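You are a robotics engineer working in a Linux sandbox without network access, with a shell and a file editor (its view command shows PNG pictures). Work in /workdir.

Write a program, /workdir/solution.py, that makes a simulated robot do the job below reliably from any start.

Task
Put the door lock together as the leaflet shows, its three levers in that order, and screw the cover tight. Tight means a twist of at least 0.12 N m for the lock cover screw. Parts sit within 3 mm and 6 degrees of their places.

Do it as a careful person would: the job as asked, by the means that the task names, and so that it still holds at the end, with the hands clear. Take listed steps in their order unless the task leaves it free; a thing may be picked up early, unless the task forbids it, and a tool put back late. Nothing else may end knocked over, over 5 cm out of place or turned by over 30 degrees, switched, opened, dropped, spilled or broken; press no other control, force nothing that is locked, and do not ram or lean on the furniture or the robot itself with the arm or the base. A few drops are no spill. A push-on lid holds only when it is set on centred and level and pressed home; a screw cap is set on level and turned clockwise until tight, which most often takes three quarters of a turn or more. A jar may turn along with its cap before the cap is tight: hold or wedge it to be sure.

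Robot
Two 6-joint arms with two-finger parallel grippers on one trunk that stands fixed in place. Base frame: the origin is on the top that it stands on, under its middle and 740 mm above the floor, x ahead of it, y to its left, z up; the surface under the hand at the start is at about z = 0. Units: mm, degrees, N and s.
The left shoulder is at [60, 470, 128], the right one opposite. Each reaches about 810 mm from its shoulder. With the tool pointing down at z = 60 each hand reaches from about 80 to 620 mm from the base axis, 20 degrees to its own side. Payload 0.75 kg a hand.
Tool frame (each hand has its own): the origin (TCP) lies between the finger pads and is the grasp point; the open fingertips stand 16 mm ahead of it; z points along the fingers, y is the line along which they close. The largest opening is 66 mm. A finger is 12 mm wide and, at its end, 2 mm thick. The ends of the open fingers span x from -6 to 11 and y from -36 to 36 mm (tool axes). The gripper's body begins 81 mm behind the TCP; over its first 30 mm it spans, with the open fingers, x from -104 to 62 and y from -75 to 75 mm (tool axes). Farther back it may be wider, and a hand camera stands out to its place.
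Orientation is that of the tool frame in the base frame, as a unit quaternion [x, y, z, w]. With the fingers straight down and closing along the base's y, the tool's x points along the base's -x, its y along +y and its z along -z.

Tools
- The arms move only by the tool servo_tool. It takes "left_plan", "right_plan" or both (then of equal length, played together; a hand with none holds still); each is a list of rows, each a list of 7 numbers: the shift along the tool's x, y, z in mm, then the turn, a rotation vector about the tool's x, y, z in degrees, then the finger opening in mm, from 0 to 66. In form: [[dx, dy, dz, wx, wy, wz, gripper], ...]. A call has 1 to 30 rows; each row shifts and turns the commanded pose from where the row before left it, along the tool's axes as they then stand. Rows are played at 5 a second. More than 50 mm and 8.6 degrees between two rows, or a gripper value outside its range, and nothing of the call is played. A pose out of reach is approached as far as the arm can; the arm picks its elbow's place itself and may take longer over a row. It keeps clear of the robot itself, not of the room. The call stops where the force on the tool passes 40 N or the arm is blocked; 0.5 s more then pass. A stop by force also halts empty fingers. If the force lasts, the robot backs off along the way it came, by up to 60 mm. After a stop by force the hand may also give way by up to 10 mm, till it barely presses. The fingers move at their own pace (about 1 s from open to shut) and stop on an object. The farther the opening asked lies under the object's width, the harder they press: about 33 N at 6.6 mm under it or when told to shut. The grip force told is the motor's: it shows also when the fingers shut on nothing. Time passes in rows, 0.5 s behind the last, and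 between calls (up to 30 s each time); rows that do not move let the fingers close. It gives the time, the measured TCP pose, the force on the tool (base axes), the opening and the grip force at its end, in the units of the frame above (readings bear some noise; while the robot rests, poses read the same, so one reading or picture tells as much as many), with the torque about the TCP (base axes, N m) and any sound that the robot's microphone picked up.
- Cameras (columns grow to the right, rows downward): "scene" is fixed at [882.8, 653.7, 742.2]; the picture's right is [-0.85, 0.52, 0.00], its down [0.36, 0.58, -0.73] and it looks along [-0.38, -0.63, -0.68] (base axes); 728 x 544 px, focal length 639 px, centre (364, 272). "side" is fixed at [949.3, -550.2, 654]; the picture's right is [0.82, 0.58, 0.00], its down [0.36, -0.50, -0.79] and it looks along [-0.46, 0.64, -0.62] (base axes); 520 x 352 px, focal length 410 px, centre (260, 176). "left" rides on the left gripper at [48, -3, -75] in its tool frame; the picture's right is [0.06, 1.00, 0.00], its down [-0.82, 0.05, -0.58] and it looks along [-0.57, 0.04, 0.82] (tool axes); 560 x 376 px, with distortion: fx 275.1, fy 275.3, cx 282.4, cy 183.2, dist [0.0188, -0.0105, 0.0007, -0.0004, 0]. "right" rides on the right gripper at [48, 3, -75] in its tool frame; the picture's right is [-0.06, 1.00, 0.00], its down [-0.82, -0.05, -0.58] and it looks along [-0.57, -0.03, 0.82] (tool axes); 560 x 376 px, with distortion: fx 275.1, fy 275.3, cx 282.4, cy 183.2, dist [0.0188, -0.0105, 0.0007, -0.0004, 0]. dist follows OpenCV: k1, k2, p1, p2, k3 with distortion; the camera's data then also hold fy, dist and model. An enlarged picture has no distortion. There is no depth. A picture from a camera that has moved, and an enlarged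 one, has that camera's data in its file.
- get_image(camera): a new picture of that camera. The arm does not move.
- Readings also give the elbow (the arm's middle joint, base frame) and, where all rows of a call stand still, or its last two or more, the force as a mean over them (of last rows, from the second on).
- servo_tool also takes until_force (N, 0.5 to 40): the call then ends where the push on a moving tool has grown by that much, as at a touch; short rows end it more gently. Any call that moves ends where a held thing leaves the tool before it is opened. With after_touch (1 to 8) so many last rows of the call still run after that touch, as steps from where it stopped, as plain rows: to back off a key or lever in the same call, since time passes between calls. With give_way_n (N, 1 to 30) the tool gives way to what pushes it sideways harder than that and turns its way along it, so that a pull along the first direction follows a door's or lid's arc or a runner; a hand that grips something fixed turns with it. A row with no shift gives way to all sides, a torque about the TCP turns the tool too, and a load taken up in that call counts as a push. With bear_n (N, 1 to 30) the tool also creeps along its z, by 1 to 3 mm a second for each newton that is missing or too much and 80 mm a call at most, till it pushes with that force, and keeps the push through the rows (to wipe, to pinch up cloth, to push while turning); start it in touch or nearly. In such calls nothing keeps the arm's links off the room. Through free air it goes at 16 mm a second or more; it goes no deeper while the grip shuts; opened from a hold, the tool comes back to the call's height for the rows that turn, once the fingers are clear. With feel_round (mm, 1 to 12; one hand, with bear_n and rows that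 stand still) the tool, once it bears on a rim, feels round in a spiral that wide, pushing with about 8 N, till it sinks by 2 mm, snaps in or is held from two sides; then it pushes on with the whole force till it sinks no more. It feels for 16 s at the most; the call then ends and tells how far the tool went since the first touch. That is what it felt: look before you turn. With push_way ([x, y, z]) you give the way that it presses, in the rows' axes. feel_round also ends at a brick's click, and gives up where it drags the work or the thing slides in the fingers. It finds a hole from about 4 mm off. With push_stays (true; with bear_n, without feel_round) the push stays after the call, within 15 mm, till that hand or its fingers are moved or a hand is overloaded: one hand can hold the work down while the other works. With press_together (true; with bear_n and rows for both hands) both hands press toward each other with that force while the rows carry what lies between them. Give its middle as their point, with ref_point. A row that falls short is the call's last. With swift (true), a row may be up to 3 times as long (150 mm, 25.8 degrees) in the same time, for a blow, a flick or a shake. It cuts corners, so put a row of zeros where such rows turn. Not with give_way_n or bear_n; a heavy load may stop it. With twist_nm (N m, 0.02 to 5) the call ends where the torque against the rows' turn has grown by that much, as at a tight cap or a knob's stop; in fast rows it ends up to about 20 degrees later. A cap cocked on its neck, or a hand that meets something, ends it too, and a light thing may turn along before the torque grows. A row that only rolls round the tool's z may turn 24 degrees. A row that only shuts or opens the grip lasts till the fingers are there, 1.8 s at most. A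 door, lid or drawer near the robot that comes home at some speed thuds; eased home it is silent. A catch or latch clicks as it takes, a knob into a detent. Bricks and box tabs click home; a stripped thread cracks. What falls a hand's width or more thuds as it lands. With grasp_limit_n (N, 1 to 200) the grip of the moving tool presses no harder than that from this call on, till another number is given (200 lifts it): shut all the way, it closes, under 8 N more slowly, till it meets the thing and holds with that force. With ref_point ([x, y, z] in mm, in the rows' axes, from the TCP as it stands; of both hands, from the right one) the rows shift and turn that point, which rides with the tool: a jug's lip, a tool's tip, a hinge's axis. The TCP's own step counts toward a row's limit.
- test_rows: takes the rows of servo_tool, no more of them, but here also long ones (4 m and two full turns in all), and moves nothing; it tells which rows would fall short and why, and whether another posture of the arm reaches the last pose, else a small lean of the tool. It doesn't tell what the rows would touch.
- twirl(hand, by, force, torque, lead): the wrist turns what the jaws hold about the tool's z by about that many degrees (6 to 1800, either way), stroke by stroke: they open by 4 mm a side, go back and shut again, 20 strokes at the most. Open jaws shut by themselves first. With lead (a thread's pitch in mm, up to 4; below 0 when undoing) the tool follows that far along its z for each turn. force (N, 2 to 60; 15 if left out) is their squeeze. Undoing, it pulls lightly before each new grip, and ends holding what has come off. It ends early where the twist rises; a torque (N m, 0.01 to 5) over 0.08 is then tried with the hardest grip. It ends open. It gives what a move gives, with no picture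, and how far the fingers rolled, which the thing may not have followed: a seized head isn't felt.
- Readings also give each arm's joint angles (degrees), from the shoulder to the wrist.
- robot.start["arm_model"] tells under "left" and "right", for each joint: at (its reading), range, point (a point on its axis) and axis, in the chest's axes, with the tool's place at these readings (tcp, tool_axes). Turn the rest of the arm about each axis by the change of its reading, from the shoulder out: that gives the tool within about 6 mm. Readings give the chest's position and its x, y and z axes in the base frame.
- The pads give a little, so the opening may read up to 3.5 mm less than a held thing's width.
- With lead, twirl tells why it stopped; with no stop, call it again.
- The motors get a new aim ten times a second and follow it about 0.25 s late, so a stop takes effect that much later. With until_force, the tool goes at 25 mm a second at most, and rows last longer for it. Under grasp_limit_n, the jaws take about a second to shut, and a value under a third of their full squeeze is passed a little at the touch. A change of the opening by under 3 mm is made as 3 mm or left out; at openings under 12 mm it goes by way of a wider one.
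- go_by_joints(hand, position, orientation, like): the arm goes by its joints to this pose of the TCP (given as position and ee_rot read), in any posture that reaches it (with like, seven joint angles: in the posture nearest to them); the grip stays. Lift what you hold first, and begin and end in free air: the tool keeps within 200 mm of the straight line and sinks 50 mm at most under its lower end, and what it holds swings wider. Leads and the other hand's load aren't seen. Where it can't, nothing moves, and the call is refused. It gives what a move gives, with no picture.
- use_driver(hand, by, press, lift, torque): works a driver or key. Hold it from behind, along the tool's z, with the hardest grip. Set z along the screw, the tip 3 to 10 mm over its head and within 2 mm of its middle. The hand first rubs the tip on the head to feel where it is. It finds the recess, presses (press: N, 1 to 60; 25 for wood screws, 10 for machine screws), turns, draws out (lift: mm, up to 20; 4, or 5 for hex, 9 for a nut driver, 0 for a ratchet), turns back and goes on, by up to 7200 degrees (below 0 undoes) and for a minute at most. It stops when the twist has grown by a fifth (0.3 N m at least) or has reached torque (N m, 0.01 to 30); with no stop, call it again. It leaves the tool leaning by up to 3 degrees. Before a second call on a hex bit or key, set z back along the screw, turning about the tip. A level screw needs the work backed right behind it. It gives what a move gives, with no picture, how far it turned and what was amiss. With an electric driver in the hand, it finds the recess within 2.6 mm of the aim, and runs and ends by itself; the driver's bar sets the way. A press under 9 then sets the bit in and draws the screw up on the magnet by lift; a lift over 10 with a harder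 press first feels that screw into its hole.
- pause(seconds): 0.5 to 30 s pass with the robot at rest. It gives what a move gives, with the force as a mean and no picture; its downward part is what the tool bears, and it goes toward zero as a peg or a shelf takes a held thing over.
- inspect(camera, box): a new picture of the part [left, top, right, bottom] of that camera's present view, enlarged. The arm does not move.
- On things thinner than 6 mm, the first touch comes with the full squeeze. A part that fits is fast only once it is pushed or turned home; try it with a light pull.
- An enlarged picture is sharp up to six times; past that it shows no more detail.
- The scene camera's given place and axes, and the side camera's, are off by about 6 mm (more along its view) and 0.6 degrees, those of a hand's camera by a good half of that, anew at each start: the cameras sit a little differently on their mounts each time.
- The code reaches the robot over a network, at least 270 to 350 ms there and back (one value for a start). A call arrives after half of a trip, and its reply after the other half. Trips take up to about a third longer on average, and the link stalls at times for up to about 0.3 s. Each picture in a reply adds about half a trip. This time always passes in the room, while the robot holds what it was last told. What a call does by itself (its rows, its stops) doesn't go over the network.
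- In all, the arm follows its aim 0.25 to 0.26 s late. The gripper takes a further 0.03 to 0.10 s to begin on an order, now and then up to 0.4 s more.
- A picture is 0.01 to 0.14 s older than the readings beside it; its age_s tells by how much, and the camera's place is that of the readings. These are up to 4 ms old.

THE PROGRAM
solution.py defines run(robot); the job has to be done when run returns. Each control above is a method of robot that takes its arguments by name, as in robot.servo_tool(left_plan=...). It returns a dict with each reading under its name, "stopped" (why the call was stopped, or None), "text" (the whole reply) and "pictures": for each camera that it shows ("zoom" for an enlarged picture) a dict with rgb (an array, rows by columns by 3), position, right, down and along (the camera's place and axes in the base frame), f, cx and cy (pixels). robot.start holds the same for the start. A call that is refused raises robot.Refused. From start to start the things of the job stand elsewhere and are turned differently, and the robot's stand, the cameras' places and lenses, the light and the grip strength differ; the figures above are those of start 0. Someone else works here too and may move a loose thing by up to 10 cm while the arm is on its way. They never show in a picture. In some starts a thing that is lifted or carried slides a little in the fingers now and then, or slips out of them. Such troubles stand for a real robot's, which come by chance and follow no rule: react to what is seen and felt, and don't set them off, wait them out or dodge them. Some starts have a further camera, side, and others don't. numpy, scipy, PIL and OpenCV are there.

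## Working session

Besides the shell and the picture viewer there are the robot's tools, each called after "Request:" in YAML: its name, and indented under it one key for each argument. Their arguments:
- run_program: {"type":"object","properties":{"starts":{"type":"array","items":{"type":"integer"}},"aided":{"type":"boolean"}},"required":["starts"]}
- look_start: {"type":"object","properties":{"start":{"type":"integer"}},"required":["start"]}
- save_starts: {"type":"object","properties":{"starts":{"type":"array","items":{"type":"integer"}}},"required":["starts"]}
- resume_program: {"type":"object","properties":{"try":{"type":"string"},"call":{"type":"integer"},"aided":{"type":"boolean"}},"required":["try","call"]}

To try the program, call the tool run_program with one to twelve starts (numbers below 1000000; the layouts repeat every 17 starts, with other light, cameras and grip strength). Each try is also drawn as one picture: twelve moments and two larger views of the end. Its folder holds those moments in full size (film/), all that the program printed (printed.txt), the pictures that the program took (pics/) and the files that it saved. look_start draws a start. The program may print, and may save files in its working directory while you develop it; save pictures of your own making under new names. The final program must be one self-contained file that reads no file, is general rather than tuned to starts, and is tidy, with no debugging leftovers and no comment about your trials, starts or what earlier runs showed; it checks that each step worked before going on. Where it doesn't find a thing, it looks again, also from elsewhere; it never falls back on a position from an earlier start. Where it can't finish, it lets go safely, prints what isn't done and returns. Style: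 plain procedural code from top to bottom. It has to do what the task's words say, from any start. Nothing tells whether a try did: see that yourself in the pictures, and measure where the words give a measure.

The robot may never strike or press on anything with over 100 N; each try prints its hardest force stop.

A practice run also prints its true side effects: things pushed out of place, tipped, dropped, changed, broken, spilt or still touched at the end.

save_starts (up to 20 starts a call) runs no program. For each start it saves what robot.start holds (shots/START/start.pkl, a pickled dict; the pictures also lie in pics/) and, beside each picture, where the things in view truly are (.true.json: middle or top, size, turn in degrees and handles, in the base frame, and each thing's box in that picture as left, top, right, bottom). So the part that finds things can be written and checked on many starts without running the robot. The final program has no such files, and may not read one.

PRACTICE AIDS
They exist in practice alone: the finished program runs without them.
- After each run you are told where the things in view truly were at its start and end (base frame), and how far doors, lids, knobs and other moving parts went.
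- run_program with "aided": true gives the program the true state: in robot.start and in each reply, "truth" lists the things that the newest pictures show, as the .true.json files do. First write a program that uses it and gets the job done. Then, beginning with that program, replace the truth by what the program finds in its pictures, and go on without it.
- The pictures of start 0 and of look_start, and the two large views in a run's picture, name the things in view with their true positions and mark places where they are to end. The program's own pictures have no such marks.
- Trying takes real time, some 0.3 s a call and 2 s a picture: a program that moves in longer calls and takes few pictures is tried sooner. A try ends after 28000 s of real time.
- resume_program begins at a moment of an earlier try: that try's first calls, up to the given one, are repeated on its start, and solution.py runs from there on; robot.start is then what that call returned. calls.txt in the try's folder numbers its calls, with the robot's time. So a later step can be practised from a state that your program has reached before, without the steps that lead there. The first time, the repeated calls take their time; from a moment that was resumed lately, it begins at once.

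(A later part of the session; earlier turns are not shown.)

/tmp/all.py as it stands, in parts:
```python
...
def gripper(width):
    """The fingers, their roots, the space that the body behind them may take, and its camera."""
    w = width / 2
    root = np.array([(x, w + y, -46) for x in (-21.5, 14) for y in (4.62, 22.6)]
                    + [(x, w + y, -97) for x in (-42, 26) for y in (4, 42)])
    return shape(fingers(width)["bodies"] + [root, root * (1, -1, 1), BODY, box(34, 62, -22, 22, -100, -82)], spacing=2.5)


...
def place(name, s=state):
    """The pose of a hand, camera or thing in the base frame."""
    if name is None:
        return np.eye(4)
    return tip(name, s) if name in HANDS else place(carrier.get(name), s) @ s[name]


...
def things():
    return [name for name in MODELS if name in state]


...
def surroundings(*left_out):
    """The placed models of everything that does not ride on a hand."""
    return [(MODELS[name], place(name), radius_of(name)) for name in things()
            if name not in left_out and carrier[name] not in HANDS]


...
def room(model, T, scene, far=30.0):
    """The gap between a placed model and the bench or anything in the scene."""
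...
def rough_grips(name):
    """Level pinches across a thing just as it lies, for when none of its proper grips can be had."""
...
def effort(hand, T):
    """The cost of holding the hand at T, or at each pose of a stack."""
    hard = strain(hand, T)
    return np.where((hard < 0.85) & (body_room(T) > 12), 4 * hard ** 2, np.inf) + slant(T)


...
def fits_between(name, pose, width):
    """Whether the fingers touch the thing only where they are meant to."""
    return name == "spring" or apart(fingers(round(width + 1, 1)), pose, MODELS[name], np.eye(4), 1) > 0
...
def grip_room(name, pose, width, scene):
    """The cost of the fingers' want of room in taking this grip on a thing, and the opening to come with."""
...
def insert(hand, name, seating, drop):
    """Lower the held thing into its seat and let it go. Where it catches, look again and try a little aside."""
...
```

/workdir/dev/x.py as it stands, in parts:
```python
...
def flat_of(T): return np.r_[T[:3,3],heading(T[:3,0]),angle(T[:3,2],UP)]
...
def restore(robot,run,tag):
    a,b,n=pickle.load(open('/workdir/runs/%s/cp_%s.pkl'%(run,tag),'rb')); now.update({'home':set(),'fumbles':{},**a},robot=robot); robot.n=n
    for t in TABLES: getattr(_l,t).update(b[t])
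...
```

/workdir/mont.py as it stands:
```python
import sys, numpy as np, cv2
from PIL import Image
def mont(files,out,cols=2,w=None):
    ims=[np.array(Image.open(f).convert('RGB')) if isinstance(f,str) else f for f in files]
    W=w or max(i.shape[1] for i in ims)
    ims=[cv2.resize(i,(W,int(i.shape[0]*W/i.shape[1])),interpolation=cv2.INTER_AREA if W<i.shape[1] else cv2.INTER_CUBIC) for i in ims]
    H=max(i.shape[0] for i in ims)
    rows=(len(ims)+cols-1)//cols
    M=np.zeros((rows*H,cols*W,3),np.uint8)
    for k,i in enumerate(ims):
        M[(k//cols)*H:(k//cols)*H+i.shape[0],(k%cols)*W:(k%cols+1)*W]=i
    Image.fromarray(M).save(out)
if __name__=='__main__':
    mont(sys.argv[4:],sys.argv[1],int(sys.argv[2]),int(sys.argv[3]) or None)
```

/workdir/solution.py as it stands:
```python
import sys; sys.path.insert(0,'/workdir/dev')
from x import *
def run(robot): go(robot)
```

```bash
cd /workdir && cat src/82_pick.py src/83_regrasp.py src/84_seat.py src/88_drive.py; cat dev/x.py
```

```text
# ---------------------------------------------------------------- picking up and putting down


def backed(T, mm):
    """T moved up by mm, square to the line along which the fingers close."""
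    return shift(*unit(UP - T[2, 1] * T[:3, 1]) * mm) @ T


def grip_room(name, pose, width, scene):
    """The cost of the fingers' want of room in taking this grip on a thing, and the opening to come with."""
    T, choices = place(name) @ pose, []
    free = room(gripper(round(width)), T, scene, 2.5) if fits_between(name, pose, width) else 0
    for spare, cost in ((15, 0), (9, 0.4), (5, 1.2)) if free > 0.1 else ():
        model, beside = gripper(round(width + spare)), 4
        for mm in (4, 9, 18, 35):
            beside = room(model, backed(T, mm), scene + [(MODELS[name], place(name), radius_of(name))], beside)
        under = room(model, T, scene, free)
        choices.append((tightness(under) / 2 + tightness(beside, 4) + cost, round(width + spare)))
        if beside == 4 and under >= free - 0.2:
            break
    return min(choices, default=(np.inf, 66))


def best_grip(hand, name, grips, later):
    """The best of these grips on a thing, with its cost; later is what each grip costs afterwards."""
    poses, widths, extra = grips
    costs, scene, best = extra + later + effort(hand, place(name) @ poses), surroundings(name), dict(cost=np.inf)
    for k in np.argsort(costs):
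        if costs[k] >= best["cost"]:
            break
        cost, width = grip_room(name, poses[k], widths[k], scene)
        if costs[k] + cost < best["cost"] and arm_room(hand, readings_for(hand, place(name) @ poses[k])) > 0:
            best = dict(cost=costs[k] + cost, pose=poses[k], width=widths[k], least=widths[k] - 4.5, opening=width)
    return best


def seat_costs(hand, name):
    """What it costs to bring a part to its seat, for each grip."""
    k, tips, costs = seatable(name)
    out = np.full(len(GRIPS[name][0]), np.inf)
    np.minimum.at(out, k, costs + effort(hand, place(BASES[name]) @ tips))
    return out


def miss(name, why):
    now["missed"][name] = place(name)[:3, 3]
    raise Trouble("the %s %s" % (name, why))


def insist(camera, name, least, astray=np.zeros(6)):
    if not look_at(camera, name, least, astray):
        miss(whole(name), "is not where it was")


def reach_for(hand, name, grip):
    """Bring the open fingers to a grip, looking at the thing on the way down."""
    def pose():
        return place(name) @ grip["pose"]
    planned, model = pose(), gripper(grip["opening"])
    travel(hand, backed(planned, 45), 66)
    insist(hand, name, 0.5, adrift(name, 3, 4))
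    if not near(planned, pose(), 30, 12) or room(model, backed(pose(), 4), surroundings(name), 1) < 0:
        raise Trouble("the %s lies otherwise than it seemed" % name)
    glide(hand, backed(pose(), 16), 15, width=grip["opening"])
    settle(hand, backed(pose(), 14), 2.5, 4, 2)
    insist(hand, name, 0.42, adrift(name, 1.5, 2))
    glide(hand, backed(pose(), 3), 6)
    under = apply(pose(), model["corners"])[:, 2].min() - corners_of(name)[:, 2].min() + lift_of(name)
    if name in LEVERS + SCREWS and abs(lift_of(name)) < 3 and under < 2.5:
        # A thin thing is taken with the fingertips resting on what it lies on.
        settle(hand, shift(0, 0, 2.5 - under) @ pose(), 1, 1, 1.2, 12)
        glide(hand, shift(0, 0, -1.5 - under) @ pose(), 2, free=False)
    else:
        settle(hand, pose(), 1.2, 0.7, 1.2, 12)


def grasp(hand, name, grip):
    """Shut the fingers on the thing."""
    if not grip["least"] < set_fingers(hand, 0, 3) < grip["width"] + 2.5:
        loosen(whole(name), adrift(whole(name), 3, 8))
        raise Trouble("the fingers did not get hold of the %s" % name)


def pick(hand, name, grip):
    reach_for(hand, name, grip)
    now["home"].discard(name)
    now["fumbles"][name] = now["fumbles"].get(name, 0) + 1
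    grasp(hand, name, grip)
    axis = place(name)[:3, 2]
    way = 55 * axis if name == "driver" and axis[2] > 0.9 else 35 * UP
    hand_over(name, hand)
    loosen(name, (0.8, 1.2, 0.8, 2, 2, 3))
    glide(hand, shift(*way) @ tip(hand), 8, free=False)
    check_load(hand, name)
    now["fumbles"][name] = 0


def check_load(hand, name):
    """See how the thing now lies in the fingers."""
    loosen(name, (0.3, 0.1, 0.3, 0.3, 1, 0.3))
    if width_of(hand) < 0.5 or not any(look_at(hand, name, 0.38, adrift(name, *astray)) for astray in ((2, 4), (6, 14))):
        raise Trouble("the %s is not in the fingers as it should be" % name)


def let_go(hand, width, onto=None):
    """Open the fingers without a jerk and draw them up."""
    relax(hand)
    load = load_of(hand)
    if load:
        hand_over(load, onto)
        loosen(load, (0.8, 0.8, 1.5, 2, 2, 2))
    set_fingers(hand, min(width, 66), 3)
    start = tip(hand)
    play(hand, [readings_for(hand, backed(start, mm)) for mm in (4, 8, 13, 20, 30, 42)], free=False)
# ---------------------------------------------------------------- putting a thing down to take it anew

YAWS = np.array(around(rz))
# Pairs of an attitude in which a thing may be let go on the bench, and the one in which it then comes to rest.
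TOPPLES = [(rx(roll), rx(0)) for roll in (0, -20, 20, -40, 40, -55, 55)] + [(ry(pitch), rx(0)) for pitch in (-20, 20, -68, 68)]
RESTS = {
    "follower": TOPPLES[:3] + [(rx(side * roll), rx(side * 90)) for side in (-1, 1) for roll in (90, 105)],
    "spring": [(T, T) for T in around(rx, 10)], "cover": TOPPLES[:1],
    "driver": [(rx(98) @ T, rx(98) @ T) for T in around(rz)],
    **dict.fromkeys(["latch", "dead bolt", *LEVERS], TOPPLES),
    **dict.fromkeys(SCREWS, [(rx(tilt) @ T, rx(76) @ T) for T in around(rz, 10) for tilt in (56, 76, 110)])}
TOLL = 3.0


def gaps_on_bench(points, names):
    """How far these points, given as complex numbers, are from the footprints of the named things."""
    free = np.ones((700, 500), np.uint8)
    for name in names:
        cv2.fillConvexPoly(free, cv2.convexHull((corners_of(name)[:, :2] / 2 + (0, 350)).round().astype(np.int32)), 0)
    gaps = 2 * cv2.distanceTransform(free, cv2.DIST_L2, 5)
    return gaps[(points.imag / 2 + 350).round().astype(int).clip(0, 699), (points.real / 2).round().astype(int).clip(0, 499)]


def free_spot(hand, name):
    """A bare place on the bench or a board, near the thing, where the hand can lean in any direction."""
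    points = (np.arange(280, 571, 10)[:, None] + 1j * np.arange(-500, 501, 10)).ravel()
    others = [other for other in things() if other != name and carrier[other] not in HANDS]
    tall = [other for other in others if corners_of(other)[:, 2].max() > 40]
    costs = ((SIZES[name] + 30 - gaps_on_bench(points, others)).clip(0) * 8 + (150 - gaps_on_bench(points, tall)).clip(0)
             + np.abs(np.abs(points - complex(*shoulder[hand][:2, 3])) - 360) + 0.2 * np.abs(points - complex(*place(name)[:2, 3])))
    return shift(points[costs.argmin()].real, points[costs.argmin()].imag, 0)


def on_bench(name, attitude):
    T = attitude @ shift(*-MIDDLES[name])
    return shift(0, 0, -corners_of(name, T)[:, 2].min()) @ T


def spot_costs(hand, name, spot, attitude, grips, widths):
    """The cost, by yaw and grip, of holding a thing on the spot; and by grip, how high it has to be for the fingers' sake."""
    tips = on_bench(name, attitude) @ grips
    drops = (0.8 - tips[:, 2, 3] + 5 * np.abs(tips[:, 2, 0]) + (widths / 2 + 5) * np.abs(tips[:, 2, 1])).clip(0)
    costs, good = np.full((len(YAWS), len(grips)), np.inf), (slant(tips) < 7) & (drops < 7)
    costs[:, good] = effort(hand, spot @ YAWS[:, None] @ tips[good])
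    return costs, drops


def put_costs(hand, name, spot, later, grips, widths):
    """The cost, by way of resting, yaw and grip, of putting a thing down and taking it again; and the drops."""
    poses, spans, extra = GRIPS[name]
    useful, rows = np.isfinite(later), []
    for attitude, rest in RESTS[name]:
        costs, drops = spot_costs(hand, name, spot, attitude, grips, widths)
        if np.isfinite(costs).any():
            again, lifts = spot_costs(hand, name, spot, rest, poses[useful], spans[useful])
            costs += (again + (extra + later)[useful] + np.where(lifts > 0, np.inf, 0)).min(1, initial=np.inf)[:, None]
        rows.append((costs + TOLL + drops / 3 + norm(gap(attitude, rest)) / 40, drops))
    return tuple(map(np.array, zip(*rows)))


def detour_costs(hand, name, spot, later):
    """What each grip costs afterwards, if the thing may be put down once more on its way."""
    return np.minimum(later, put_costs(hand, name, spot, later, *GRIPS[name][:2])[0].min((0, 1)))


def put_plan(hand, name, spot, later):
    """The cost and pose of the best way to put down a thing as it lies in the fingers."""
    grip, scene = inv(state[name]), surroundings(name)
    costs, drops = (table[..., 0] for table in put_costs(hand, name, spot, later, grip[None], np.array([width_of(hand)])))
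    for way, yaw in zip(*np.unravel_index(np.argsort(costs, axis=None)[:40], costs.shape)):
        T = shift(0, 0, drops[way] + 0.5) @ spot @ YAWS[yaw] @ on_bench(name, RESTS[name][way][0])
        if costs[way, yaw] < np.inf and room(gripper(width_of(hand) + 6), shift(0, 0, 4) @ T @ grip, scene) > 3:
            return costs[way, yaw], T
    return np.inf, None


def put_down(hand, name, T):
    """Set the held thing on the bench at T, and see where it comes to rest."""
    goal = T @ inv(state[name])
    travel(hand, shift(0, 0, 25) @ goal)
    glide(hand, shift(0, 0, 3) @ goal, 8)
    settle(hand, goal, 5, 1, 3, free=False)
    let_go(hand, width_of(hand) + 8)
    now["missed"][name] = place(name)[:3, 3]
# ---------------------------------------------------------------- bringing a thing to its seat

# The height above its seat at which a thing first meets its base, and how far off its seat it may be left.
ENTRIES = {"latch": 15, "follower": 4.6, "spring": 12.3, "dead bolt": 22, **dict(zip(LEVERS, (19, 16, 13))), "cover": 6.2,
           **dict.fromkeys(SCREWS, 5.2), "driver": 36}
SLACK = {**dict.fromkeys(PARTS, (2.4, 5)), "spring": (2.8, 6), "cover": (2, 1.6), **dict.fromkeys(SCREWS, (2.5, 12)),
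         "driver": (8, 14)}
LANDED = 2.6    # a thing that stops less than this above its goal has arrived


def seat_plan(hand, name, options):
    """The cost, pose and drop of the best of these ways to seat a thing as it lies in the fingers."""
    grip = inv(state[name])
    costs, choices = effort(hand, place(BASES[name]) @ options @ grip), []
    for i in np.argsort(costs)[:4]:
        cost, drop = drop_for(name, options[i], grip, width_of(hand) + 1)
        choices.append((costs[i] + cost, options[i], drop))
    return min(choices, key=lambda item: item[0])


def look_at_seat(hand, name):
    """See the held thing and the base under it in the same light."""
    base = BASES[name]
    seat = corners_of(name, place(base) @ SEATS[name])
    check_load(hand, name)
    loosen(base, adrift(base, 0.2, 0.1))
    if name == "cover":
        seen = look_from_afar(name, base)
    else:
        view = zoom(hand, np.vstack([seat, corners_of("case")[8:16]]), 10) if base == "case" else zoom(hand, seat, 40)
        seen = observe(base, view, 0.42, adrift(base, 1, 1))
    if not seen:
        miss(base, "is not where it was")
    if name in SCREWS:
        look_from_afar(name, "cover")
        view = zoom(hand, np.vstack([seat, corners_of(name)]), 5)
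        observe(name, view, 0.45)
        observe("cover", view, 0.55, adrift(base, 1, 0))


def look_from_afar(name, base):
    """See a thing together with its base by each camera that stands off. Tells whether any shows the base."""
    seen = False
    for camera in fixed_cameras() + list(now["witnesses"]):
        view = zoom(camera, np.vstack([corners_of(name), corners_of(base)]), 8)
        seen |= observe(base, view, 0.48, adrift(whole(base), 1, 0.5))
        observe(name, view, 0.55 if name in SCREWS else 0.48)
    return seen


def sink(hand, goal, beyond):
    """Lower the hand to goal and this far beyond in short steps, bearing lightly and steering where it catches."""
    push, caught, left = np.zeros(2), 0, gap(goal, tip(hand))[2]
    while left > 0.7 - beyond and caught < (2 if left < LANDED else 5):
        play(hand, [readings_for(hand, shift(*push, max(left - 3.5 - min(caught, 1), -0.3 - beyond)) @ goal)], free=False)
        off = gap(goal, tip(hand))
        push, caught = (push / 2, 0) if left - off[2] > 0.8 else ((push - 0.7 * off[:2]).clip(-4, 4), caught + 1)
        left = off[2]


def insert(hand, name, seating, drop):
    """Lower the held thing into its seat and let it go. Where it catches, look again and try a little aside."""
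    def goal(height, aside=0j):
        return place(BASES[name]) @ shift(aside.real, aside.imag, height) @ seating @ inv(state[name])
    travel(hand, goal(ENTRIES[name] + 16))
    if name in SCREWS + ["cover"]:
        call_witness(hand, place(name)[:3, 3] - 20 * UP)
    look_at_seat(hand, name)
    # The latch goes in with its tail clear of the guides, and is then drawn back to leave the spring room.
    for aside in 0.9 * (name == "latch") + np.r_[0, 0, 1.6 * np.exp(2.5j * np.arange(5))]:
        glide(hand, goal(ENTRIES[name] + 5), 6, free=False)
        look_at_seat(hand, name)
        settle(hand, goal(ENTRIES[name] + 2.5, aside), 0.7, 1.5, 0.6, 10)
        sink(hand, goal(drop, aside), 0 if name in LEVERS else 1.5)
        look_at_seat(hand, name)
        if gap(goal(drop), tip(hand))[2] < LANDED:
            break
    else:
        raise Trouble("the %s does not go down into its seat" % name)
    if name in ("latch", "spring", "dead bolt"):
        settle(hand, goal(drop + gap(goal(drop), tip(hand))[2] + 0.2), 0.7, 1.5, 2, 6, free=False)
    let_go(hand, width_of(hand) + 5, BASES[name])


def seat_error(name):
    """How far a thing is from its seat, in mm and degrees; round things may be spun."""
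    T, seat = inv(place(BASES[name])) @ place(name), SEATS[name]
    if name in SCREWS + ["driver"]:
        return norm((T - seat)[:3, 3].clip((-np.inf, -np.inf, 0))), angle(T[:3, 2], UP)
    if name == "spring":
        return norm((T - seat)[:3, 3]), 90 - abs(90 - angle(T[:3, 0], seat[:3, 0]))
    return norm((T - seat)[:3, 3]), min(norm(gap(T, seat @ alike)[3:]) for alike in ALIKE.get(name, [np.eye(4)]))


def judge(name):
    """Note whether a thing that has just been seen is in its seat; the cover is then one with the case."""
    now["home"].discard(name)
    if all(np.less(seat_error(name), SLACK[name])):
        now["home"].add(name)
        hand_over(name, BASES[name])
        if name == "cover":
            believe(name, SEATS[name], (0.2, 0.2, 0.1, 0.05, 0.05, 0.2), on="case")
    return name in now["home"]


def seated(name):
    return name in now["home"] and name not in now["missed"]


def review(hand, name):
    """Look, with open fingers, at how a thing has come to rest on its base."""
    set_fingers(hand, 66, 4)
    if name == "cover":
        look_from_afar(name, "case")
        look_over(place(name)[:3, 3], 280, 25, hand)
    look_at(hand, BASES[name], 0.42, adrift(BASES[name], 1, 1))
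    insist(hand, name, 0.42, adrift(name, 2, 5))
    if name in SCREWS or not judge(name):
        look_from_afar(name, BASES[name])
        judge(name)
# ---------------------------------------------------------------- turning the screws

LEAD, HOME = 0.8, 36.2    # the thread's pitch, and the height of a screw's foot when its head bears on the cover
TWIST = 0.22              # N m read at the wrist: the 0.12 asked for, and the most that the wrist's own friction adds


def hole_of(screw, height=0.0):
    """The point this high above the cover, on the screw's axis."""
    return apply(place("case"), (*SEATS[screw][:2, 3], WALL + 2.6 + height))


def standing(screw):
    """The gap between a screw's head and the cover."""
    return (inv(place("case")) @ place(screw))[2, 3] - HOME


def over_hole(hand, screw, height, roll, tool):
    """The hand with the tool, a frame that rides on it, upright over the screw's hole."""
    return facing_pose(hand, hole_of(screw, height), 0, roll) @ swing(tool[:3, 2], -UP) @ shift(*-tool[:3, 3])


def free_rolls(hand, screw, tool):
    """The first and last roll of the longest clockwise stroke for which the hand has reach and room."""
    def free(roll):
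        T = over_hole(hand, screw, 0, roll, tool)
        return bool(effort(hand, T) < np.inf and room(gripper(34), T, partner(hand)) > 15)
    runs = [list(rolls) for good, rolls in itertools.groupby(range(155, -156, -10), free) if good]
    rolls = max(runs, key=len, default=[0])
    if rolls[0] - rolls[-1] < 60:
        raise Trouble("the %s hand has no room to turn the %s" % (hand, screw))
    return rolls[0], rolls[-1]


def bring_holes(hand, screws):
    """Move the case if the hand cannot hold the driver upright over these screws with ease."""
    if max(effort(hand, facing_pose(hand, hole_of(screw, 75), 0, 0)) for screw in screws) > 2.2:
        bring_case(hand, screws)


def turn_wrist(hand, degrees):
    send(hand, [command[hand] + (0, 0, 0, 0, 0, degrees * k / 14) for k in range(1, 15)], degrees=23)


def run_down(hand, screw):
    """Spin a screw that stands in its hole down to the cover with the fingertips."""
    pinch, left = shift(-2.5, 0, 0) @ DOWN, standing(screw) / LEAD * 360 + 60
    make_way_for(hand)
    first, last = free_rolls(hand, screw, pinch)
    travel(hand, over_hole(hand, screw, 30, first, pinch), 18)
    insist(hand, "cover", 0.42, adrift("cover", 2, 2))
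    glide(hand, over_hole(hand, screw, 13, first, pinch), 8)
    settle(hand, over_hole(hand, screw, 12, first, pinch), 1.5, 2)
    while left > 0:
        insist(hand, "cover", 0.42)
        settle(hand, over_hole(hand, screw, max(0.7, standing(screw) / 2), first, pinch), 0.9, 0.7, 1, 12)
        if not 6 < set_fingers(hand, 0) < 10.5:
            break
        stroke = min(first - last, left + 30)
        sunk, left = np.clip(standing(screw), 0, LEAD * stroke / 370), left - 0.97 * stroke
        believe(screw, shift(*SEATS[screw][:2, 3], HOME + standing(screw) - sunk), (0.2, 0.2, 1, 1, 1, 1), on="case")
        loosen("case", (2.5, 2.5, 0, 0, 0, 1.5))
        turn_wrist(hand, stroke)
        set_fingers(hand, 17)
        turn_wrist(hand, -stroke)
    let_go(hand, 17)
    review(hand, screw)


def engage(hand, screw, roll):
    """Set the driver's tip into the recess of the screw's head."""
    def goal(height):
        return over_hole(hand, screw, standing(screw) + 4.1 + height, roll, state["driver"])
    travel(hand, goal(24))
    for height in (12, 3, 3, 3, 3):
        check_load(hand, "driver")
        insist(hand, "cover", 0.42, adrift("cover", 1, 1))
        look_from_afar("driver", "cover")
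        settle(hand, goal(height), 1, 1.5, 0.8)
        if height == 3:
            if settle(hand, goal(-0.8), 1, 0.9, 1, 6, free=False):
                return
            glide(hand, goal(7), 5, free=False)
    raise Trouble("the driver does not find the recess of the %s" % screw)


def drive(hand, screw):
    """Press the driver into the screw's head and turn it in small steps. Gives the twist that it then bears."""
    call_witness(hand, hole_of(screw))
    first, last = free_rolls(hand, screw, state["driver"])
    first, twists = min(first, last + 220), [0.0]
    engage(hand, screw, first)
    for down, degrees in [(2.4, 0)] * 3 + [(0, 8)] * ((first - last) // 8):
        off = (hole_of(screw) - place("driver")[:3, 3])[:2]
        if norm(off) > 9 or twists[-1] > 0.36 or min(twists[-5:]) > TWIST:
            break
        aim = shift(*0.7 * off, -down) @ links(hand, command[hand])[2] @ state["driver"] @ rz(-degrees) @ inv(state["driver"])
        twists.append(-tip(hand)[:3, 2] @ send(hand, [solve(hand, aim)])[hand + "_wrist_torque"])
    relax(hand)
    loosen("case", (2, 2, 0, 0, 0, 3))
    glide(hand, shift(0, 0, 24) @ tip(hand), 5, free=False)
    return min(twists[-2:])
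"""Development only: the source pieces plus logging helpers, for experiments run as solution.py."""
import sys; sys.path.insert(0,'/workdir/dev')
from load import *
import time,pickle,traceback
LOG=None
def log(*a):
    global LOG
    if LOG is None: LOG=open('log.txt','w')
    print('%6.1f'%(now['reading']['time_s'] if 'reading' in now else 0),*[np.round(x,2) if isinstance(x,(float,np.ndarray)) else x for x in a],file=LOG,flush=True)
NAMES={'rim lock case':'case','latch bolt':'latch','latch spring':'spring','spindle follower':'follower','dead bolt':'dead bolt','brass lock lever':'brass lever','blued lock lever':'blued lever','copper lock lever':'copper lever','lock cover':'cover','lock leaflet':'leaflet','short screwdriver':'driver','lock cover board':'tool board','lock parts board':'parts board','lock cover screw':'screw'}
def flat_of(T): return np.r_[T[:3,3],heading(T[:3,0]),angle(T[:3,2],UP)]
shots=[0]
def snap(view,names,tag=''):
    im=draw(view,[(MODELS[n],place(n)) for n in names if n in state],1)
    shots[0]+=1; cv2.putText(im,'%d %s'%(shots[0],tag),(4,16),0,.5,(255,255,0),1); Image.fromarray(im).save('v%03d.jpg'%shots[0],quality=88)
_accept=accept; __all__=None; del __all__
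def accept(name,view,T,info):
    step=gap(place(name),T); s=_accept(name,view,T,info)
    log('  saw',name,view['camera'],'step',step,'surprise %.0f'%s,'support %.2f'%support(MODELS[name],place(name),view,neighbours(name))[0]); return s
import load as _l; _l.accept=accept
def seed(robot):
    """Park, calibrate, and take the furniture from the truth."""
    wake(robot)
    for h in HANDS: park(h); calibrate_fingers(h)
    truth=list(robot.start['truth'])
    for cam in robot.start['pictures']:
        if cam not in HANDS: truth+=[t for t in robot.get_image(camera=cam)['truth'] if t['name'] not in [u['name'] for u in truth]]
    for t in truth:
        if NAMES.get(t['name']) in FURNITURE: believe(NAMES[t['name']],truth_pose(t),(2,2,.2,.05,.05,1))
        if NAMES.get(t['name'])=='driver': believe('driver',shift(*t['centre'][:2],12)@rz(t['yaw']+95),(5,5,2,2,2,5))
    for cam in robot.start['pictures']:
        if cam in HANDS: continue
        for n in FURNITURE[:3]:
            if n in state: observe(n,zoom(cam,corners_of(n),20),.35)
    return truth
def tell(h,tag=''):
    r=now['reading']; log(tag,h,tip(h)[:3,3],'F',np.array(r[h+'_contact_force']),'M',np.array(r[h+'_wrist_torque']),'w',r[h+'_gripper_width'],r[h+'_grasp_force'],r['stopped'])
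def traced(fn,fmt):
    """Replace a source function by one that logs its result."""
    f=getattr(_l,fn)
    def g(*a,**k):
        r=f(*a,**k); fmt(r,*a,**k); return r
    setattr(_l,fn,g); globals()[fn]=g
traced('search',lambda r,name,view,point,att: log('    search',name,view['camera'],point[:2].round(),len(att),'score %.2f'%r[0],flat_of(r[1])))
def tile(view,name,tag=''):
    im=cv2.resize(draw(view,[(MODELS[name],place(name))],2,crop=30),(280,210),interpolation=cv2.INTER_AREA); cv2.putText(im,tag,(3,12),0,.4,(255,255,0),1); return im
def wrapped(fn,before=None,after=None):
    f=getattr(_l,fn)
    def g(*a,**k):
        if before: before(*a,**k)
        try: r=f(*a,**k)
        except Trouble as e: log('!!',fn,e); raise
        except Exception as e:
            if not hasattr(e,'told'): e.told=1; log('!! CRASH',fn,traceback.format_exc()[-900:])
            raise
        if after: after(r,*a,**k)
        return r
    setattr(_l,fn,g); globals()[fn]=g
TILES=[]
def keep(view,names,tag='',size=(400,270)):
    im=draw(view,[(MODELS[n],place(n)) for n in names if n in state],1) if 0 else view['rgb'].copy()
    for i,n in enumerate(names):
        if n in state: im=draw(view,[(MODELS[n],place(n))],1,neighbours(n),im)
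    shots[0]+=1; cv2.putText(im,'%d %s'%(shots[0],tag),(4,18),0,.65,(255,255,0),2); Image.fromarray(im).save('v%03d.jpg'%shots[0],quality=85); return shots[0]
def _obs(r,name,view,*a,**k):
    n=keep(view,[name],name+(' ok' if r else ' NO')); log('  observe #%d'%n,name,view['camera'],r,'' if r else 'share %.2f len %d'%tuple(now['last'][:2]))
wrapped('match',after=lambda r,*a,**k: now.__setitem__('last',r))
wrapped('observe',after=_obs)
wrapped('enter',after=lambda r,name,view,*a: log('ENTER #%d'%keep(view,[name],'enter '+name),name,view['camera'],flat_of(place(name))))
_calls=[0]
wrapped('send',after=lambda r,*a,**k: _calls.__setitem__(0,_calls[0]+1))
wrapped('settle',before=lambda *a,**k: now.__setitem__('c0',_calls[0]),after=lambda r,hand,T,*a,**k: log('  settle',r,'calls',_calls[0]-now['c0'],gap(tip(hand),T)))
wrapped('grasp',after=lambda r,hand,*a: tell(hand,'  grasp'))
wrapped('best_grip',after=lambda r,hand,name,G,*a,**k: log('best_grip',hand,name,'ROUGH'*(G is not GRIPS[name]),float(r['cost']),*(('w',r['width'],r['opening'],'lean %.0f'%angle((place(name)@r['pose'])[:3,2],-UP),r['pose'][:3,3]) if 'pose' in r else ())))
def seat_err(name):
    return min((gap(SEATS[name]@a,inv(place(BASES[name]))@place(name)) for a in ALIKE.get(name,[np.eye(4)])),key=lambda g:norm(g[3:]))
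def _play(r,hand,path,*a,**k):
    if now.get('insink') and load_of(hand): log('     sink',now['insink'],seat_err(now['insink']),'F',np.array(r[hand+'_contact_force']),true_seat(now['insink']))
wrapped('play',after=_play)
wrapped('sink',before=lambda hand,*a: now.__setitem__('insink',load_of(hand)),after=lambda r,*a: now.pop('insink'))
wrapped('slide_case',after=lambda r,step,pivot: log('   drag step',step[[0,1,5]],'case',flat_of(place('case'))[[0,1,3]],'F',np.array(now['reading'][now['hand']+'_contact_force'])))
wrapped('drag_case',before=lambda hand,handle,k,route: (now.__setitem__('hand',hand),log('DRAG',hand,handle,flat_of(place('case'))[[0,1,3]],'->',flat_of(route[-1])[[0,1,3]],len(route))),after=lambda r,*a: log('DRAGGED',flat_of(place('case'))[[0,1,3]]))
wrapped('seat_plan',after=lambda r,hand,name,*a: log('seat_plan',name,'cost %.2f drop %.1f lean %.0f'%(r[0],r[2],angle((r[1]@inv(state[name]))[:3,2],-UP))))
wrapped('put_plan',after=lambda r,hand,name,*a: log('put_plan',name,'cost %.2f'%r[0],r[1] is not None and flat_of(r[1])))
wrapped('put_down',before=lambda hand,name,T: log('PUT DOWN',name,flat_of(T)))
wrapped('look_at_seat',after=lambda r,hand,name: log('  at seat',name,seat_err(name),true_seat(name)))
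wrapped('review',after=lambda r,hand,name: log('REVIEW',name,seated(name),seat_err(name)))
wrapped('locate',before=lambda name: (name not in state or name in now['missed']) and log('LOCATE',name,now['missed'].get(name)))
for _n in ('fit_part','recover','survey','fit_screw','bring_in','run_down','tighten_screws','stow_driver','withdraw'): wrapped(_n)
TABLES=('state','slots','carrier','shoulder','joints','opening','command','bias','doubt')
def checkpoint(tag):
    n=now['robot'].n
    pickle.dump(({k:v for k,v in now.items() if k!='robot'},{t:getattr(_l,t) for t in TABLES},n),open('cp_%s.pkl'%tag.replace(' ','_'),'wb')); log('CHECKPOINT',tag,'call',n,'cpu %.0f'%time.process_time())
def restore(robot,run,tag):
    a,b,n=pickle.load(open('/workdir/runs/%s/cp_%s.pkl'%(run,tag),'rb')); now.update({'home':set(),'fumbles':{},**a},robot=robot); robot.n=n
    for t in TABLES: getattr(_l,t).update(b[t])
def true_of(name):
    """The truth's entry nearest to the believed place of a thing."""
    c=apply(place(name),MIDDLES[name]); ts=[t for t in now['reading'].get('truth',[]) if NAMES.get(t['name'])==name.split()[-1] or NAMES.get(t['name'])==name]
    t=min(ts,key=lambda t:norm(t['centre']-c),default=None)
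    return t and (t['centre'],t['yaw'],t['tilt'])
def true_seat(name):
    """The true middle of a thing relative to its seat, in the base's frame."""
    a,b=true_of(name),true_of(BASES[name])
    return a and b and ('TRUE',(apply(inv(shift(*b[0][:2],0)@rz(b[1])),a[0])-apply(SEATS[name],MIDDLES[name])).round(1).tolist(),'tilt',a[2])
wrapped('turn_wrist',after=lambda r,hand,d: d>0 and log('  stroke',int(d),'w',now['reading'][hand+'_gripper_width'],'z %.1f'%tip(hand)[2,3],[true_of(s) for s in SCREWS if s in state and carrier[s]=='case'],true_of('case')))
def _drive(r,hand,screw): log('DRIVE',screw,'twist %.2f'%r,now.pop('tw'),true_of(screw),true_of('case'))
wrapped('drive',before=lambda hand,screw: (now.update(tw=[],sc=screw),log('drive from',true_of(screw),true_of('case'),'standing %.1f'%standing(screw))),after=_drive)
wrapped('send',after=lambda r,hand,*a,**k: 'tw' in now and tip(hand)[2,3]<116 and now['tw'].append((round(r[hand+'_wrist_torque'][2]*100),round(r[hand+'_contact_force'][2]),*(place('driver')[:3,3]-hole_of(now['sc'],4.1)).round(1).tolist())))
def _inside(r,*a):
    for n in PARTS[:7]: log('INSIDE',n,true_seat(n),(true_of(n) and true_of('case') and wrap(true_of(n)[1]-true_of('case')[1])))
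wrapped('check_inside',after=_inside)
def go(robot,run=None,first=0,last=99):
    """The whole job with checkpoints; or its rest from the checkpoint before step `first` of an earlier run."""
    robot=rec.Rec(robot); t0=time.time()
    if run: restore(robot,run,str(first))
    else: wake(robot)
    try:
        for k,(title,step,*arguments) in enumerate(STEPS):
            if not first<=k<last: continue
            log('====',k,title,'real %.0f'%(time.time()-t0)); checkpoint(str(k))
            reason=persist(getattr(_l,step.__name__) if step.__name__!='g' else step,*arguments)
            if reason: log('GAVE UP',title,reason); print('GAVE UP',title,reason); break
        log('==== END',persist(withdraw,tries=4),'real %.0f'%(time.time()-t0),'cpu %.0f'%time.process_time())
    except Exception:
        log('CRASH',traceback.format_exc()); print('CRASH',traceback.format_exc()[-300:])
```

```bash
cd /workdir && cat dev/w.sh; cat dev/tr.py | head -30; dev/w.sh 029_start4 370 440 | head -50; python dev/tr.py 029_start4 0 440 dead parts | head -20
```

```text
#!/bin/bash
# w.sh run t0 t1 [drop-pattern] [width]: compact log between two times
awk -v a=$2 -v b=$3 '$1+0>=a && $1+0<=b' /workdir/runs/$1/log.txt | grep -v -E "search|saw |settle True|CHECK|${4:-zzzz}" | sed -e 's/np.float64//g; s/np.int64//g; s/  */ /g; s/\[ /[/g; s/ \]/]/g; s/\(\.[0-9]\)[0-9]*/\1/g; s/\.0\([], ]\)/\1/g; s/observe //; s/^ //; s/^\([0-9]*\)\.[0-9]/\1/' | cut -c1-${5:-130}
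"""tr.py RUN t0 t1 word : true poses of a thing over time, also relative to the case."""
import sys; sys.path.insert(0,'/workdir/dev')
import pickle,numpy as np
np.set_printoptions(precision=1,suppress=True)
f=open('/workdir/runs/%s/log.pkl'%sys.argv[1],'rb'); t0,t1=float(sys.argv[2]),float(sys.argv[3]); last={}; case=None; n=-1
while True:
    try: name,k,r,tag=pickle.load(f); n+=1
    except Exception: break
    tr=r.get('truth',[]); t=r.get('time_s',None)
    if t is not None: now=t
    for x in tr:
        if x['name']=='rim lock case': case=x
    if not t0<=now<=t1: continue
    out=[]
    for x in tr:
        if any(w in x['name'] for w in sys.argv[4].split(',')):
            a=np.radians(case['yaw']); d=np.array(x['centre'],float)-np.r_[case['centre'][:2],0]
            out.append('%s %s y%d t%d rel %s'%(x['name'][-9:],[int(v) for v in x['centre']],x['yaw'],x['tilt'],np.array([d[0]*np.cos(a)+d[1]*np.sin(a),-d[0]*np.sin(a)+d[1]*np.cos(a)])))
    out=' | '.join(out)
    if out and out!=last.get(0): print(n,'%.0f'%now,out); last[0]=out
375 sink spring [-0.7 0.5 9 0 0.1 0.1] F [4.1 6. 0.1] ('TRUE', [0.1, -0.1, 10.1], 'tilt', 2)
376 sink spring [0.4 -0.2 5.5 -0. -0.1 -0] F [0.2 0.3 2.2] ('TRUE', [1.1, -0.1, 7.1], 'tilt', 2)
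377 sink spring [-0 -0.4 3.7 -0.2 -0 -0] F [-0.6 -1.3 6.] ('TRUE', [1.1, -1.1, 5.1], 'tilt', 2)
377 #74 spring right True 
377 #75 case right True 
377 at seat spring [0.2 -0.2 3.5 -0.6 -0.8 0] ('TRUE', [1.1, -1.1, 5.1], 'tilt', 2)
386 #76 case right True 
386 #77 spring right True 
386 #78 case scene True 
386 #79 spring scene True 
386 #80 case side True 
386 #81 spring side True 
386 REVIEW spring True [0.5 0.1 0.2 -0.9 -1.2 -0.1]
386 ==== 4 fitting the dead bolt real 624
394 #82 parts board right True 
394 #83 dead bolt right True 
394 best_grip right dead bolt inf
394 best_grip right dead bolt inf
394 best_grip right dead bolt inf
394 best_grip right dead bolt inf
394 best_grip right dead bolt ROUGH inf
394 !! bring_in the dead bolt offers the right hand no grip
394 !! fit_part the dead bolt offers the right hand no grip
394 LOCATE dead bolt [357.1 -180.1 7.2]
399 #84 case right True 
399 #85 parts board right True 
399 ENTER #86 dead bolt right [356.3 -181. 7.9 178.7 40.8]
411 #87 parts board right True 
411 #88 dead bolt right True 
411 best_grip right dead bolt inf
411 best_grip right dead bolt inf
411 best_grip right dead bolt inf
411 best_grip right dead bolt inf
411 best_grip right dead bolt ROUGH inf
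411 !! bring_in the dead bolt offers the right hand no grip
411 !! fit_part the dead bolt offers the right hand no grip
411 LOCATE dead bolt [357.4 -179.8 7.3]
415 #89 case right True 
415 #90 parts board right True 
415 ENTER #91 dead bolt right [356.8 -181.2 7.6 178.5 40.5]
426 #92 parts board right True 
426 #93 dead bolt right True 
426 best_grip right dead bolt inf
426 best_grip right dead bolt inf
426 best_grip right dead bolt inf
426 best_grip right dead bolt inf
426 best_grip right dead bolt ROUGH inf
426 !! bring_in the dead bolt offers the right hand no grip
426 !! fit_part the dead bolt offers the right hand no grip
426 LOCATE dead bolt [357.2 -179.9 7.2]
0 0 dead bolt [363, -175, 13] y178 t40 rel [ -93.5 -195. ]
98 158 dead bolt [363, -175, 13] y178 t40 rel [ -92.5 -194.8]
99 160 dead bolt [363, -175, 13] y178 t40 rel [-101.5 -146.8]
101 163 dead bolt [363, -175, 13] y178 t40 rel [ -83.7 -141.6]
102 163 dead bolt [363, -175, 13] y178 t40 rel [ -83.8 -140.6]
103 166 dead bolt [363, -175, 13] y178 t40 rel [ -72.7 -141. ]
105 168 dead bolt [363, -175, 13] y178 t40 rel [ -61.  -144.2]
106 168 dead bolt [363, -175, 13] y178 t40 rel [ -61.5 -144.1]
107 171 dead bolt [363, -175, 13] y178 t40 rel [ -39.2 -126.3]
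109 174 dead bolt [363, -175, 13] y178 t40 rel [ -21. -112.]
111 176 dead bolt [363, -175, 13] y178 t40 rel [ -20. -112.]
```

```bash
cd /workdir && cat /tmp/t1.py; python mont.py m1.png 3 520 runs/029_start4/v082.jpg runs/029_start4/v083.jpg runs/029_start4/v084.jpg; ls runs/029_start4/film runs/029_start4 | head -30
```

```text
import sys; sys.path.insert(0,'/workdir/dev')
import x; from x import *
import load as L
x.log=lambda *a: print(*[np.round(v,2) if isinstance(v,(float,np.ndarray)) else v for v in a])
class R: pass
def plan(run,tag,name,hand):
    restore(R(),run,tag); t=time.time()
    print('##',run,name,flat_of(place(name)),'lift %.1f'%lift_of(name))
    spot, plans = free_spot(hand, name), [seat_costs(hand, name)]
    g=best_grip(hand,name,GRIPS[name],plans[0])
    while g['cost']>len(plans)*TOLL+1.5 and len(plans)<4:
        plans.append(detour_costs(hand,name,spot,plans[-1])); g=best_grip(hand,name,GRIPS[name],plans[-1])
    t1=time.time(); best_grip(hand,name,rough_grips(name),0); print('   t %.1f rough %.1f'%(t1-t,time.time()-t1))
plan('028_start4','2','follower','right')
plan('028_start13','2','follower','right')
plan('028_start0','2','follower','right')
for s in (0,3,13):
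  for k,n in zip((5,6,7),LEVERS): plan('028_start%d'%s,str(k),n,'right')
for s in (2,3,5,13): plan('028_start%d'%s,'10','first screw','left')
runs/029_start4:
calls.txt
cp_0.pkl
cp_1.pkl
cp_2.pkl
cp_3.pkl
cp_4.pkl
film
film.png
log.pkl
log.txt
pics
printed.txt
solution.py
v001.jpg
v002.jpg
v003.jpg
v004.jpg
v005.jpg
v006.jpg
v007.jpg
v008.jpg
v009.jpg
v010.jpg
v011.jpg
v012.jpg
v013.jpg
v014.jpg
v015.jpg
v016.jpg
```

View /workdir/m1.png

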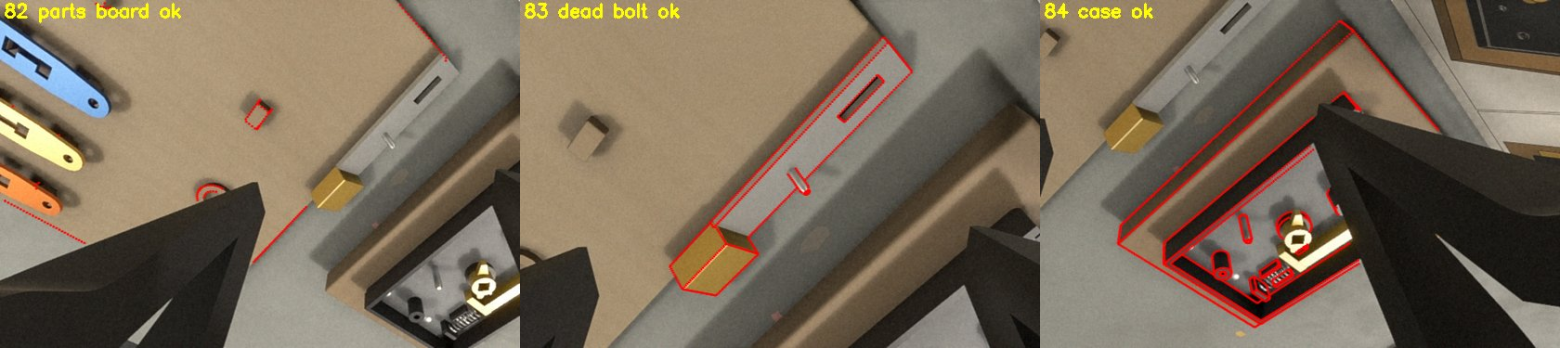

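```bash
cd /workdir && cat > /tmp/t2.py <<'E'
import sys; sys.path.insert(0,'/workdir/dev')
import x; from x import *
import load as L
x.log=lambda *a: print(*[np.round(v,2) if isinstance(v,(float,np.ndarray)) else v for v in a])
class R: pass
restore(R(),'029_start4','4')
name='dead bolt';hand='right'
for n in things(): print(n,flat_of(place(n)).round(1))
poses,widths,extra=rough_grips(name)
e=effort(hand,place(name)@poses)
print(len(e),np.isfinite(e).sum())
sc=surroundings(name)
for k in np.argsort(extra+e)[:30]:
    T=place(name)@poses[k]
    print(k,'w %.1f'%widths[k],'e %.1f'%e[k],'fits',fits_between(name,poses[k],widths[k]),'room %.1f'%room(gripper(round(widths[k])),T,sc,2.5),T[:3,3].round(1),grip_room(name,poses[k],widths[k],sc))
E
python /tmp/t2.py
```

```text
case [377.9 -63.5  -0.1  -0.3   0. ]
latch [346.3 -36.   29.2  -0.7   0.9]
follower [380.2 -61.8  27.4  45.4   0.5]
spring [415.4 -36.5  33.   -0.5   1.6]
dead bolt [ 360.1 -182.    13.4  177.6   40.5]
cover [602.4 324.3  14.1  63.4   9.8]
driver [ 408.9  319.1    9.4 -174.9    0. ]
leaflet [162.7 -78.2  -0.   87.4   0. ]
parts board [ 430.3 -289.6   -0.    87.9    0. ]
tool board [489.  266.1  -0.   95.1   0. ]
brass lever [ 488.5 -344.2   18.    88.     1.2]
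blued lever [ 443.9 -342.7   18.3   88.4    2.1]
copper lever [ 533.2 -345.9   18.9   88.1   15.2]
first screw [453.8 216.6  11.2  47.1  75.4]
second screw [ 514.8  185.5   10.8 -145.3   76. ]
400 333
0 w 25.2 e 0.0 fits True room -3.5 [ 398.7 -179.6    5.6] (inf, 66)
1 w 25.2 e 0.0 fits True room -3.5 [ 398.7 -179.6    5.6] (inf, 66)
3 w 25.2 e 0.1 fits True room -3.6 [ 398.4 -179.6    6.8] (inf, 66)
4 w 25.2 e 0.1 fits True room -3.6 [ 399.1 -179.6    6.8] (inf, 66)
2 w 25.2 e 0.1 fits True room -3.6 [ 398.4 -179.6    6.8] (inf, 66)
5 w 25.2 e 0.1 fits True room -3.6 [ 399.1 -179.6    6.8] (inf, 66)
7 w 25.2 e 0.4 fits True room -3.8 [ 397.5 -179.6    7.7] (inf, 66)
8 w 25.2 e 0.4 fits True room -3.8 [ 400.  -179.6    7.7] (inf, 66)
11 w 25.2 e 0.0 fits True room -1.3 [ 398.7 -179.6    7.8] (inf, 66)
10 w 25.2 e 0.0 fits True room -1.3 [ 398.7 -179.6    7.8] (inf, 66)
14 w 25.2 e 0.1 fits True room -1.4 [ 399.1 -179.6    9. ] (inf, 66)
13 w 25.2 e 0.1 fits True room -1.4 [ 398.4 -179.6    9. ] (inf, 66)
15 w 25.2 e 0.1 fits True room -1.4 [ 399.1 -179.6    9. ] (inf, 66)
12 w 25.2 e 0.1 fits True room -1.4 [ 398.4 -179.6    9. ] (inf, 66)
6 w 25.2 e 0.7 fits True room -3.8 [ 397.5 -179.6    7.7] (inf, 66)
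9 w 25.2 e 0.7 fits True room -3.8 [ 400.  -179.6    7.7] (inf, 66)
21 w 25.2 e 0.0 fits True room -3.5 [ 395.7 -179.5    5.6] (inf, 66)
20 w 25.2 e 0.0 fits True room -3.5 [ 395.7 -179.5    5.6] (inf, 66)
41 w 25.2 e 0.0 fits True room -3.5 [ 401.7 -179.7    5.6] (inf, 66)
40 w 25.2 e 0.0 fits True room -3.5 [ 401.7 -179.7    5.6] (inf, 66)
340 w 28.3 e 0.0 fits True room -3.5 [ 398.7 -179.6    5.6] (inf, 66)
341 w 28.3 e 0.0 fits True room -3.5 [ 398.7 -179.6    5.6] (inf, 66)
24 w 25.2 e 0.1 fits True room -3.6 [ 396.1 -179.5    6.8] (inf, 66)
23 w 25.2 e 0.1 fits True room -3.6 [ 395.4 -179.5    6.8] (inf, 66)
44 w 25.2 e 0.1 fits True room -3.6 [ 402.1 -179.7    6.8] (inf, 66)
43 w 25.2 e 0.1 fits True room -3.6 [ 401.4 -179.7    6.8] (inf, 66)
343 w 28.3 e 0.1 fits True room -3.6 [ 399.  -179.7    6.8] (inf, 66)
344 w 28.3 e 0.1 fits True room -3.6 [ 398.4 -179.6    6.8] (inf, 66)
25 w 25.2 e 0.1 fits True room -3.6 [ 396.1 -179.5    6.8] (inf, 66)
22 w 25.2 e 0.1 fits True room -3.6 [ 395.4 -179.5    6.8] (inf, 66)
```

```bash
cd /workdir && dev/w.sh 029_start7 480 640 "sink|best_grip right copper lever inf" | head -70; python dev/tr.py 029_start7 560 640 copper,parts | head -20
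```

```text
480 #106 brass lever right True 
480 #107 case right True 
480 at seat brass lever [0 1.5 21.6 0.1 -1.3 0] ('TRUE', [0.2, 1.7, 22.5], 'tilt', 8)
498 #108 brass lever right True 
498 #109 case right True 
498 at seat brass lever [0.1 0 6.7 -0 -0.4 0.2] ('TRUE', [0.3, 0.7, 7.5], 'tilt', 8)
505 #110 case right True 
505 #111 brass lever right True 
505 #112 case scene True 
505 #113 brass lever scene True 
505 #114 case side True 
505 #115 brass lever side True 
505 REVIEW brass lever False [-0.1 -0.5 1. 7.5 -0.8 1.7]
513 #116 case right True 
513 #117 brass lever right True 
513 ==== 6 fitting the blued lever real 797
517 #118 parts board right True 
517 #119 blued lever right True 
517 best_grip right blued lever 1 w 20.2 35 lean 10 [-2.4 -0. -0.9]
522 #120 blued lever right True 
525 #121 blued lever right True 
532 grasp right [469.9 -284.2 14.9] F [-0.7 -1.9 3.5] M [0 -0 -0] w 18.8 32.2 None
534 #122 blued lever right True 
534 seat_plan blued lever cost 1.1 drop 5 lean 11
539 #123 blued lever right True 
539 #124 case right True 
539 at seat blued lever [2.3 -0.5 34.8 -0.5 0.7 0.3] ('TRUE', [2.3, -0.2, 35.5], 'tilt', 1)
542 #125 blued lever right True 
542 #126 case right True 
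542 at seat blued lever [-0.4 -0 20.9 -0.2 0.4 0] ('TRUE', [-0.7, 0.7, 21.5], 'tilt', 1)
558 #127 blued lever right True 
558 #128 case right True 
558 at seat blued lever [0.4 0.2 2.9 0.1 -0.1 -0.1] ('TRUE', [0.3, 0.7, 3.5], 'tilt', 0)
566 #129 case right True 
566 #130 blued lever right True 
566 REVIEW blued lever True [-0.5 -0 0.6 1.5 -0.9 -0.4]
566 ==== 7 fitting the copper lever real 869
573 #131 parts board right True 
573 #132 copper lever right True 
573 best_grip right copper lever 2.7 w 20.2 35 lean 17 [-2.4 -0. -0.9]
578 #133 copper lever right True 
581 #134 copper lever right True 
588 grasp right [561 -291.6 14.7] F [-3. -1. 0.5] M [-0 0 0] w 18.6 32.4 None
590 #135 copper lever right True 
590 seat_plan copper lever cost 0.7 drop 4.5 lean 11
594 !! send the right arm was stopped: stopped in row 12 (right hand): the held thing left the tool; the commanded pose is now the
594 !! send the right arm was stopped: stopped in row 12 (right hand): the held thing left the tool; the commanded pose is now the
594 !! play the right arm was stopped: stopped in row 12 (right hand): the held thing left the tool; the commanded pose is now the
594 !! bring_in the right arm was stopped: stopped in row 12 (right hand): the held thing left the tool; the commanded pose is now
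594 !! fit_part the right arm was stopped: stopped in row 12 (right hand): the held thing left the tool; the commanded pose is now
594 LOCATE copper lever [438.7 -64.4 94.5]
599 #136 case right True 
599 #137 parts board right True 
599 ENTER #138 copper lever right [468.8 -112.3 2.7 174.9 1.8]
603 #139 case right True 
603 #140 parts board right True 
603 #141 copper lever right True 
603 best_grip right copper lever inf
603 best_grip right copper lever inf
603 best_grip right copper lever inf
603 best_grip right copper lever inf
603 best_grip right copper lever ROUGH inf
603 !! bring_in the copper lever offers the right hand no grip
603 !! fit_part the copper lever offers the right hand no grip
603 LOCATE copper lever [470.1 -111.9 0.1]
610 #142 case right True 
610 #143 parts board right True 
610 ENTER #144 copper lever right [469.7 -112.5 2 175 1.4]
614 #145 case right True 
614 #146 parts board right True 
393 561 ock lever [559, -284, 19] y85 t0 rel [-191.6  255.3] | rts board [459, -223, 9] y85 t0 rel [-88.6 199.6]
411 588 ock lever [558, -284, 19] y85 t0 rel [-190.6  255.4] | rts board [459, -223, 9] y85 t0 rel [-88.6 199.6]
412 590 ock lever [558, -283, 53] y85 t0 rel [-190.6  254.4] | rts board [459, -223, 9] y85 t0 rel [-88.6 199.6]
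414 595 ock lever [468, -107, 2] y175 t180 rel [-91.5  83.3] | rts board [459, -223, 9] y85 t0 rel [-88.6 199.6]
```

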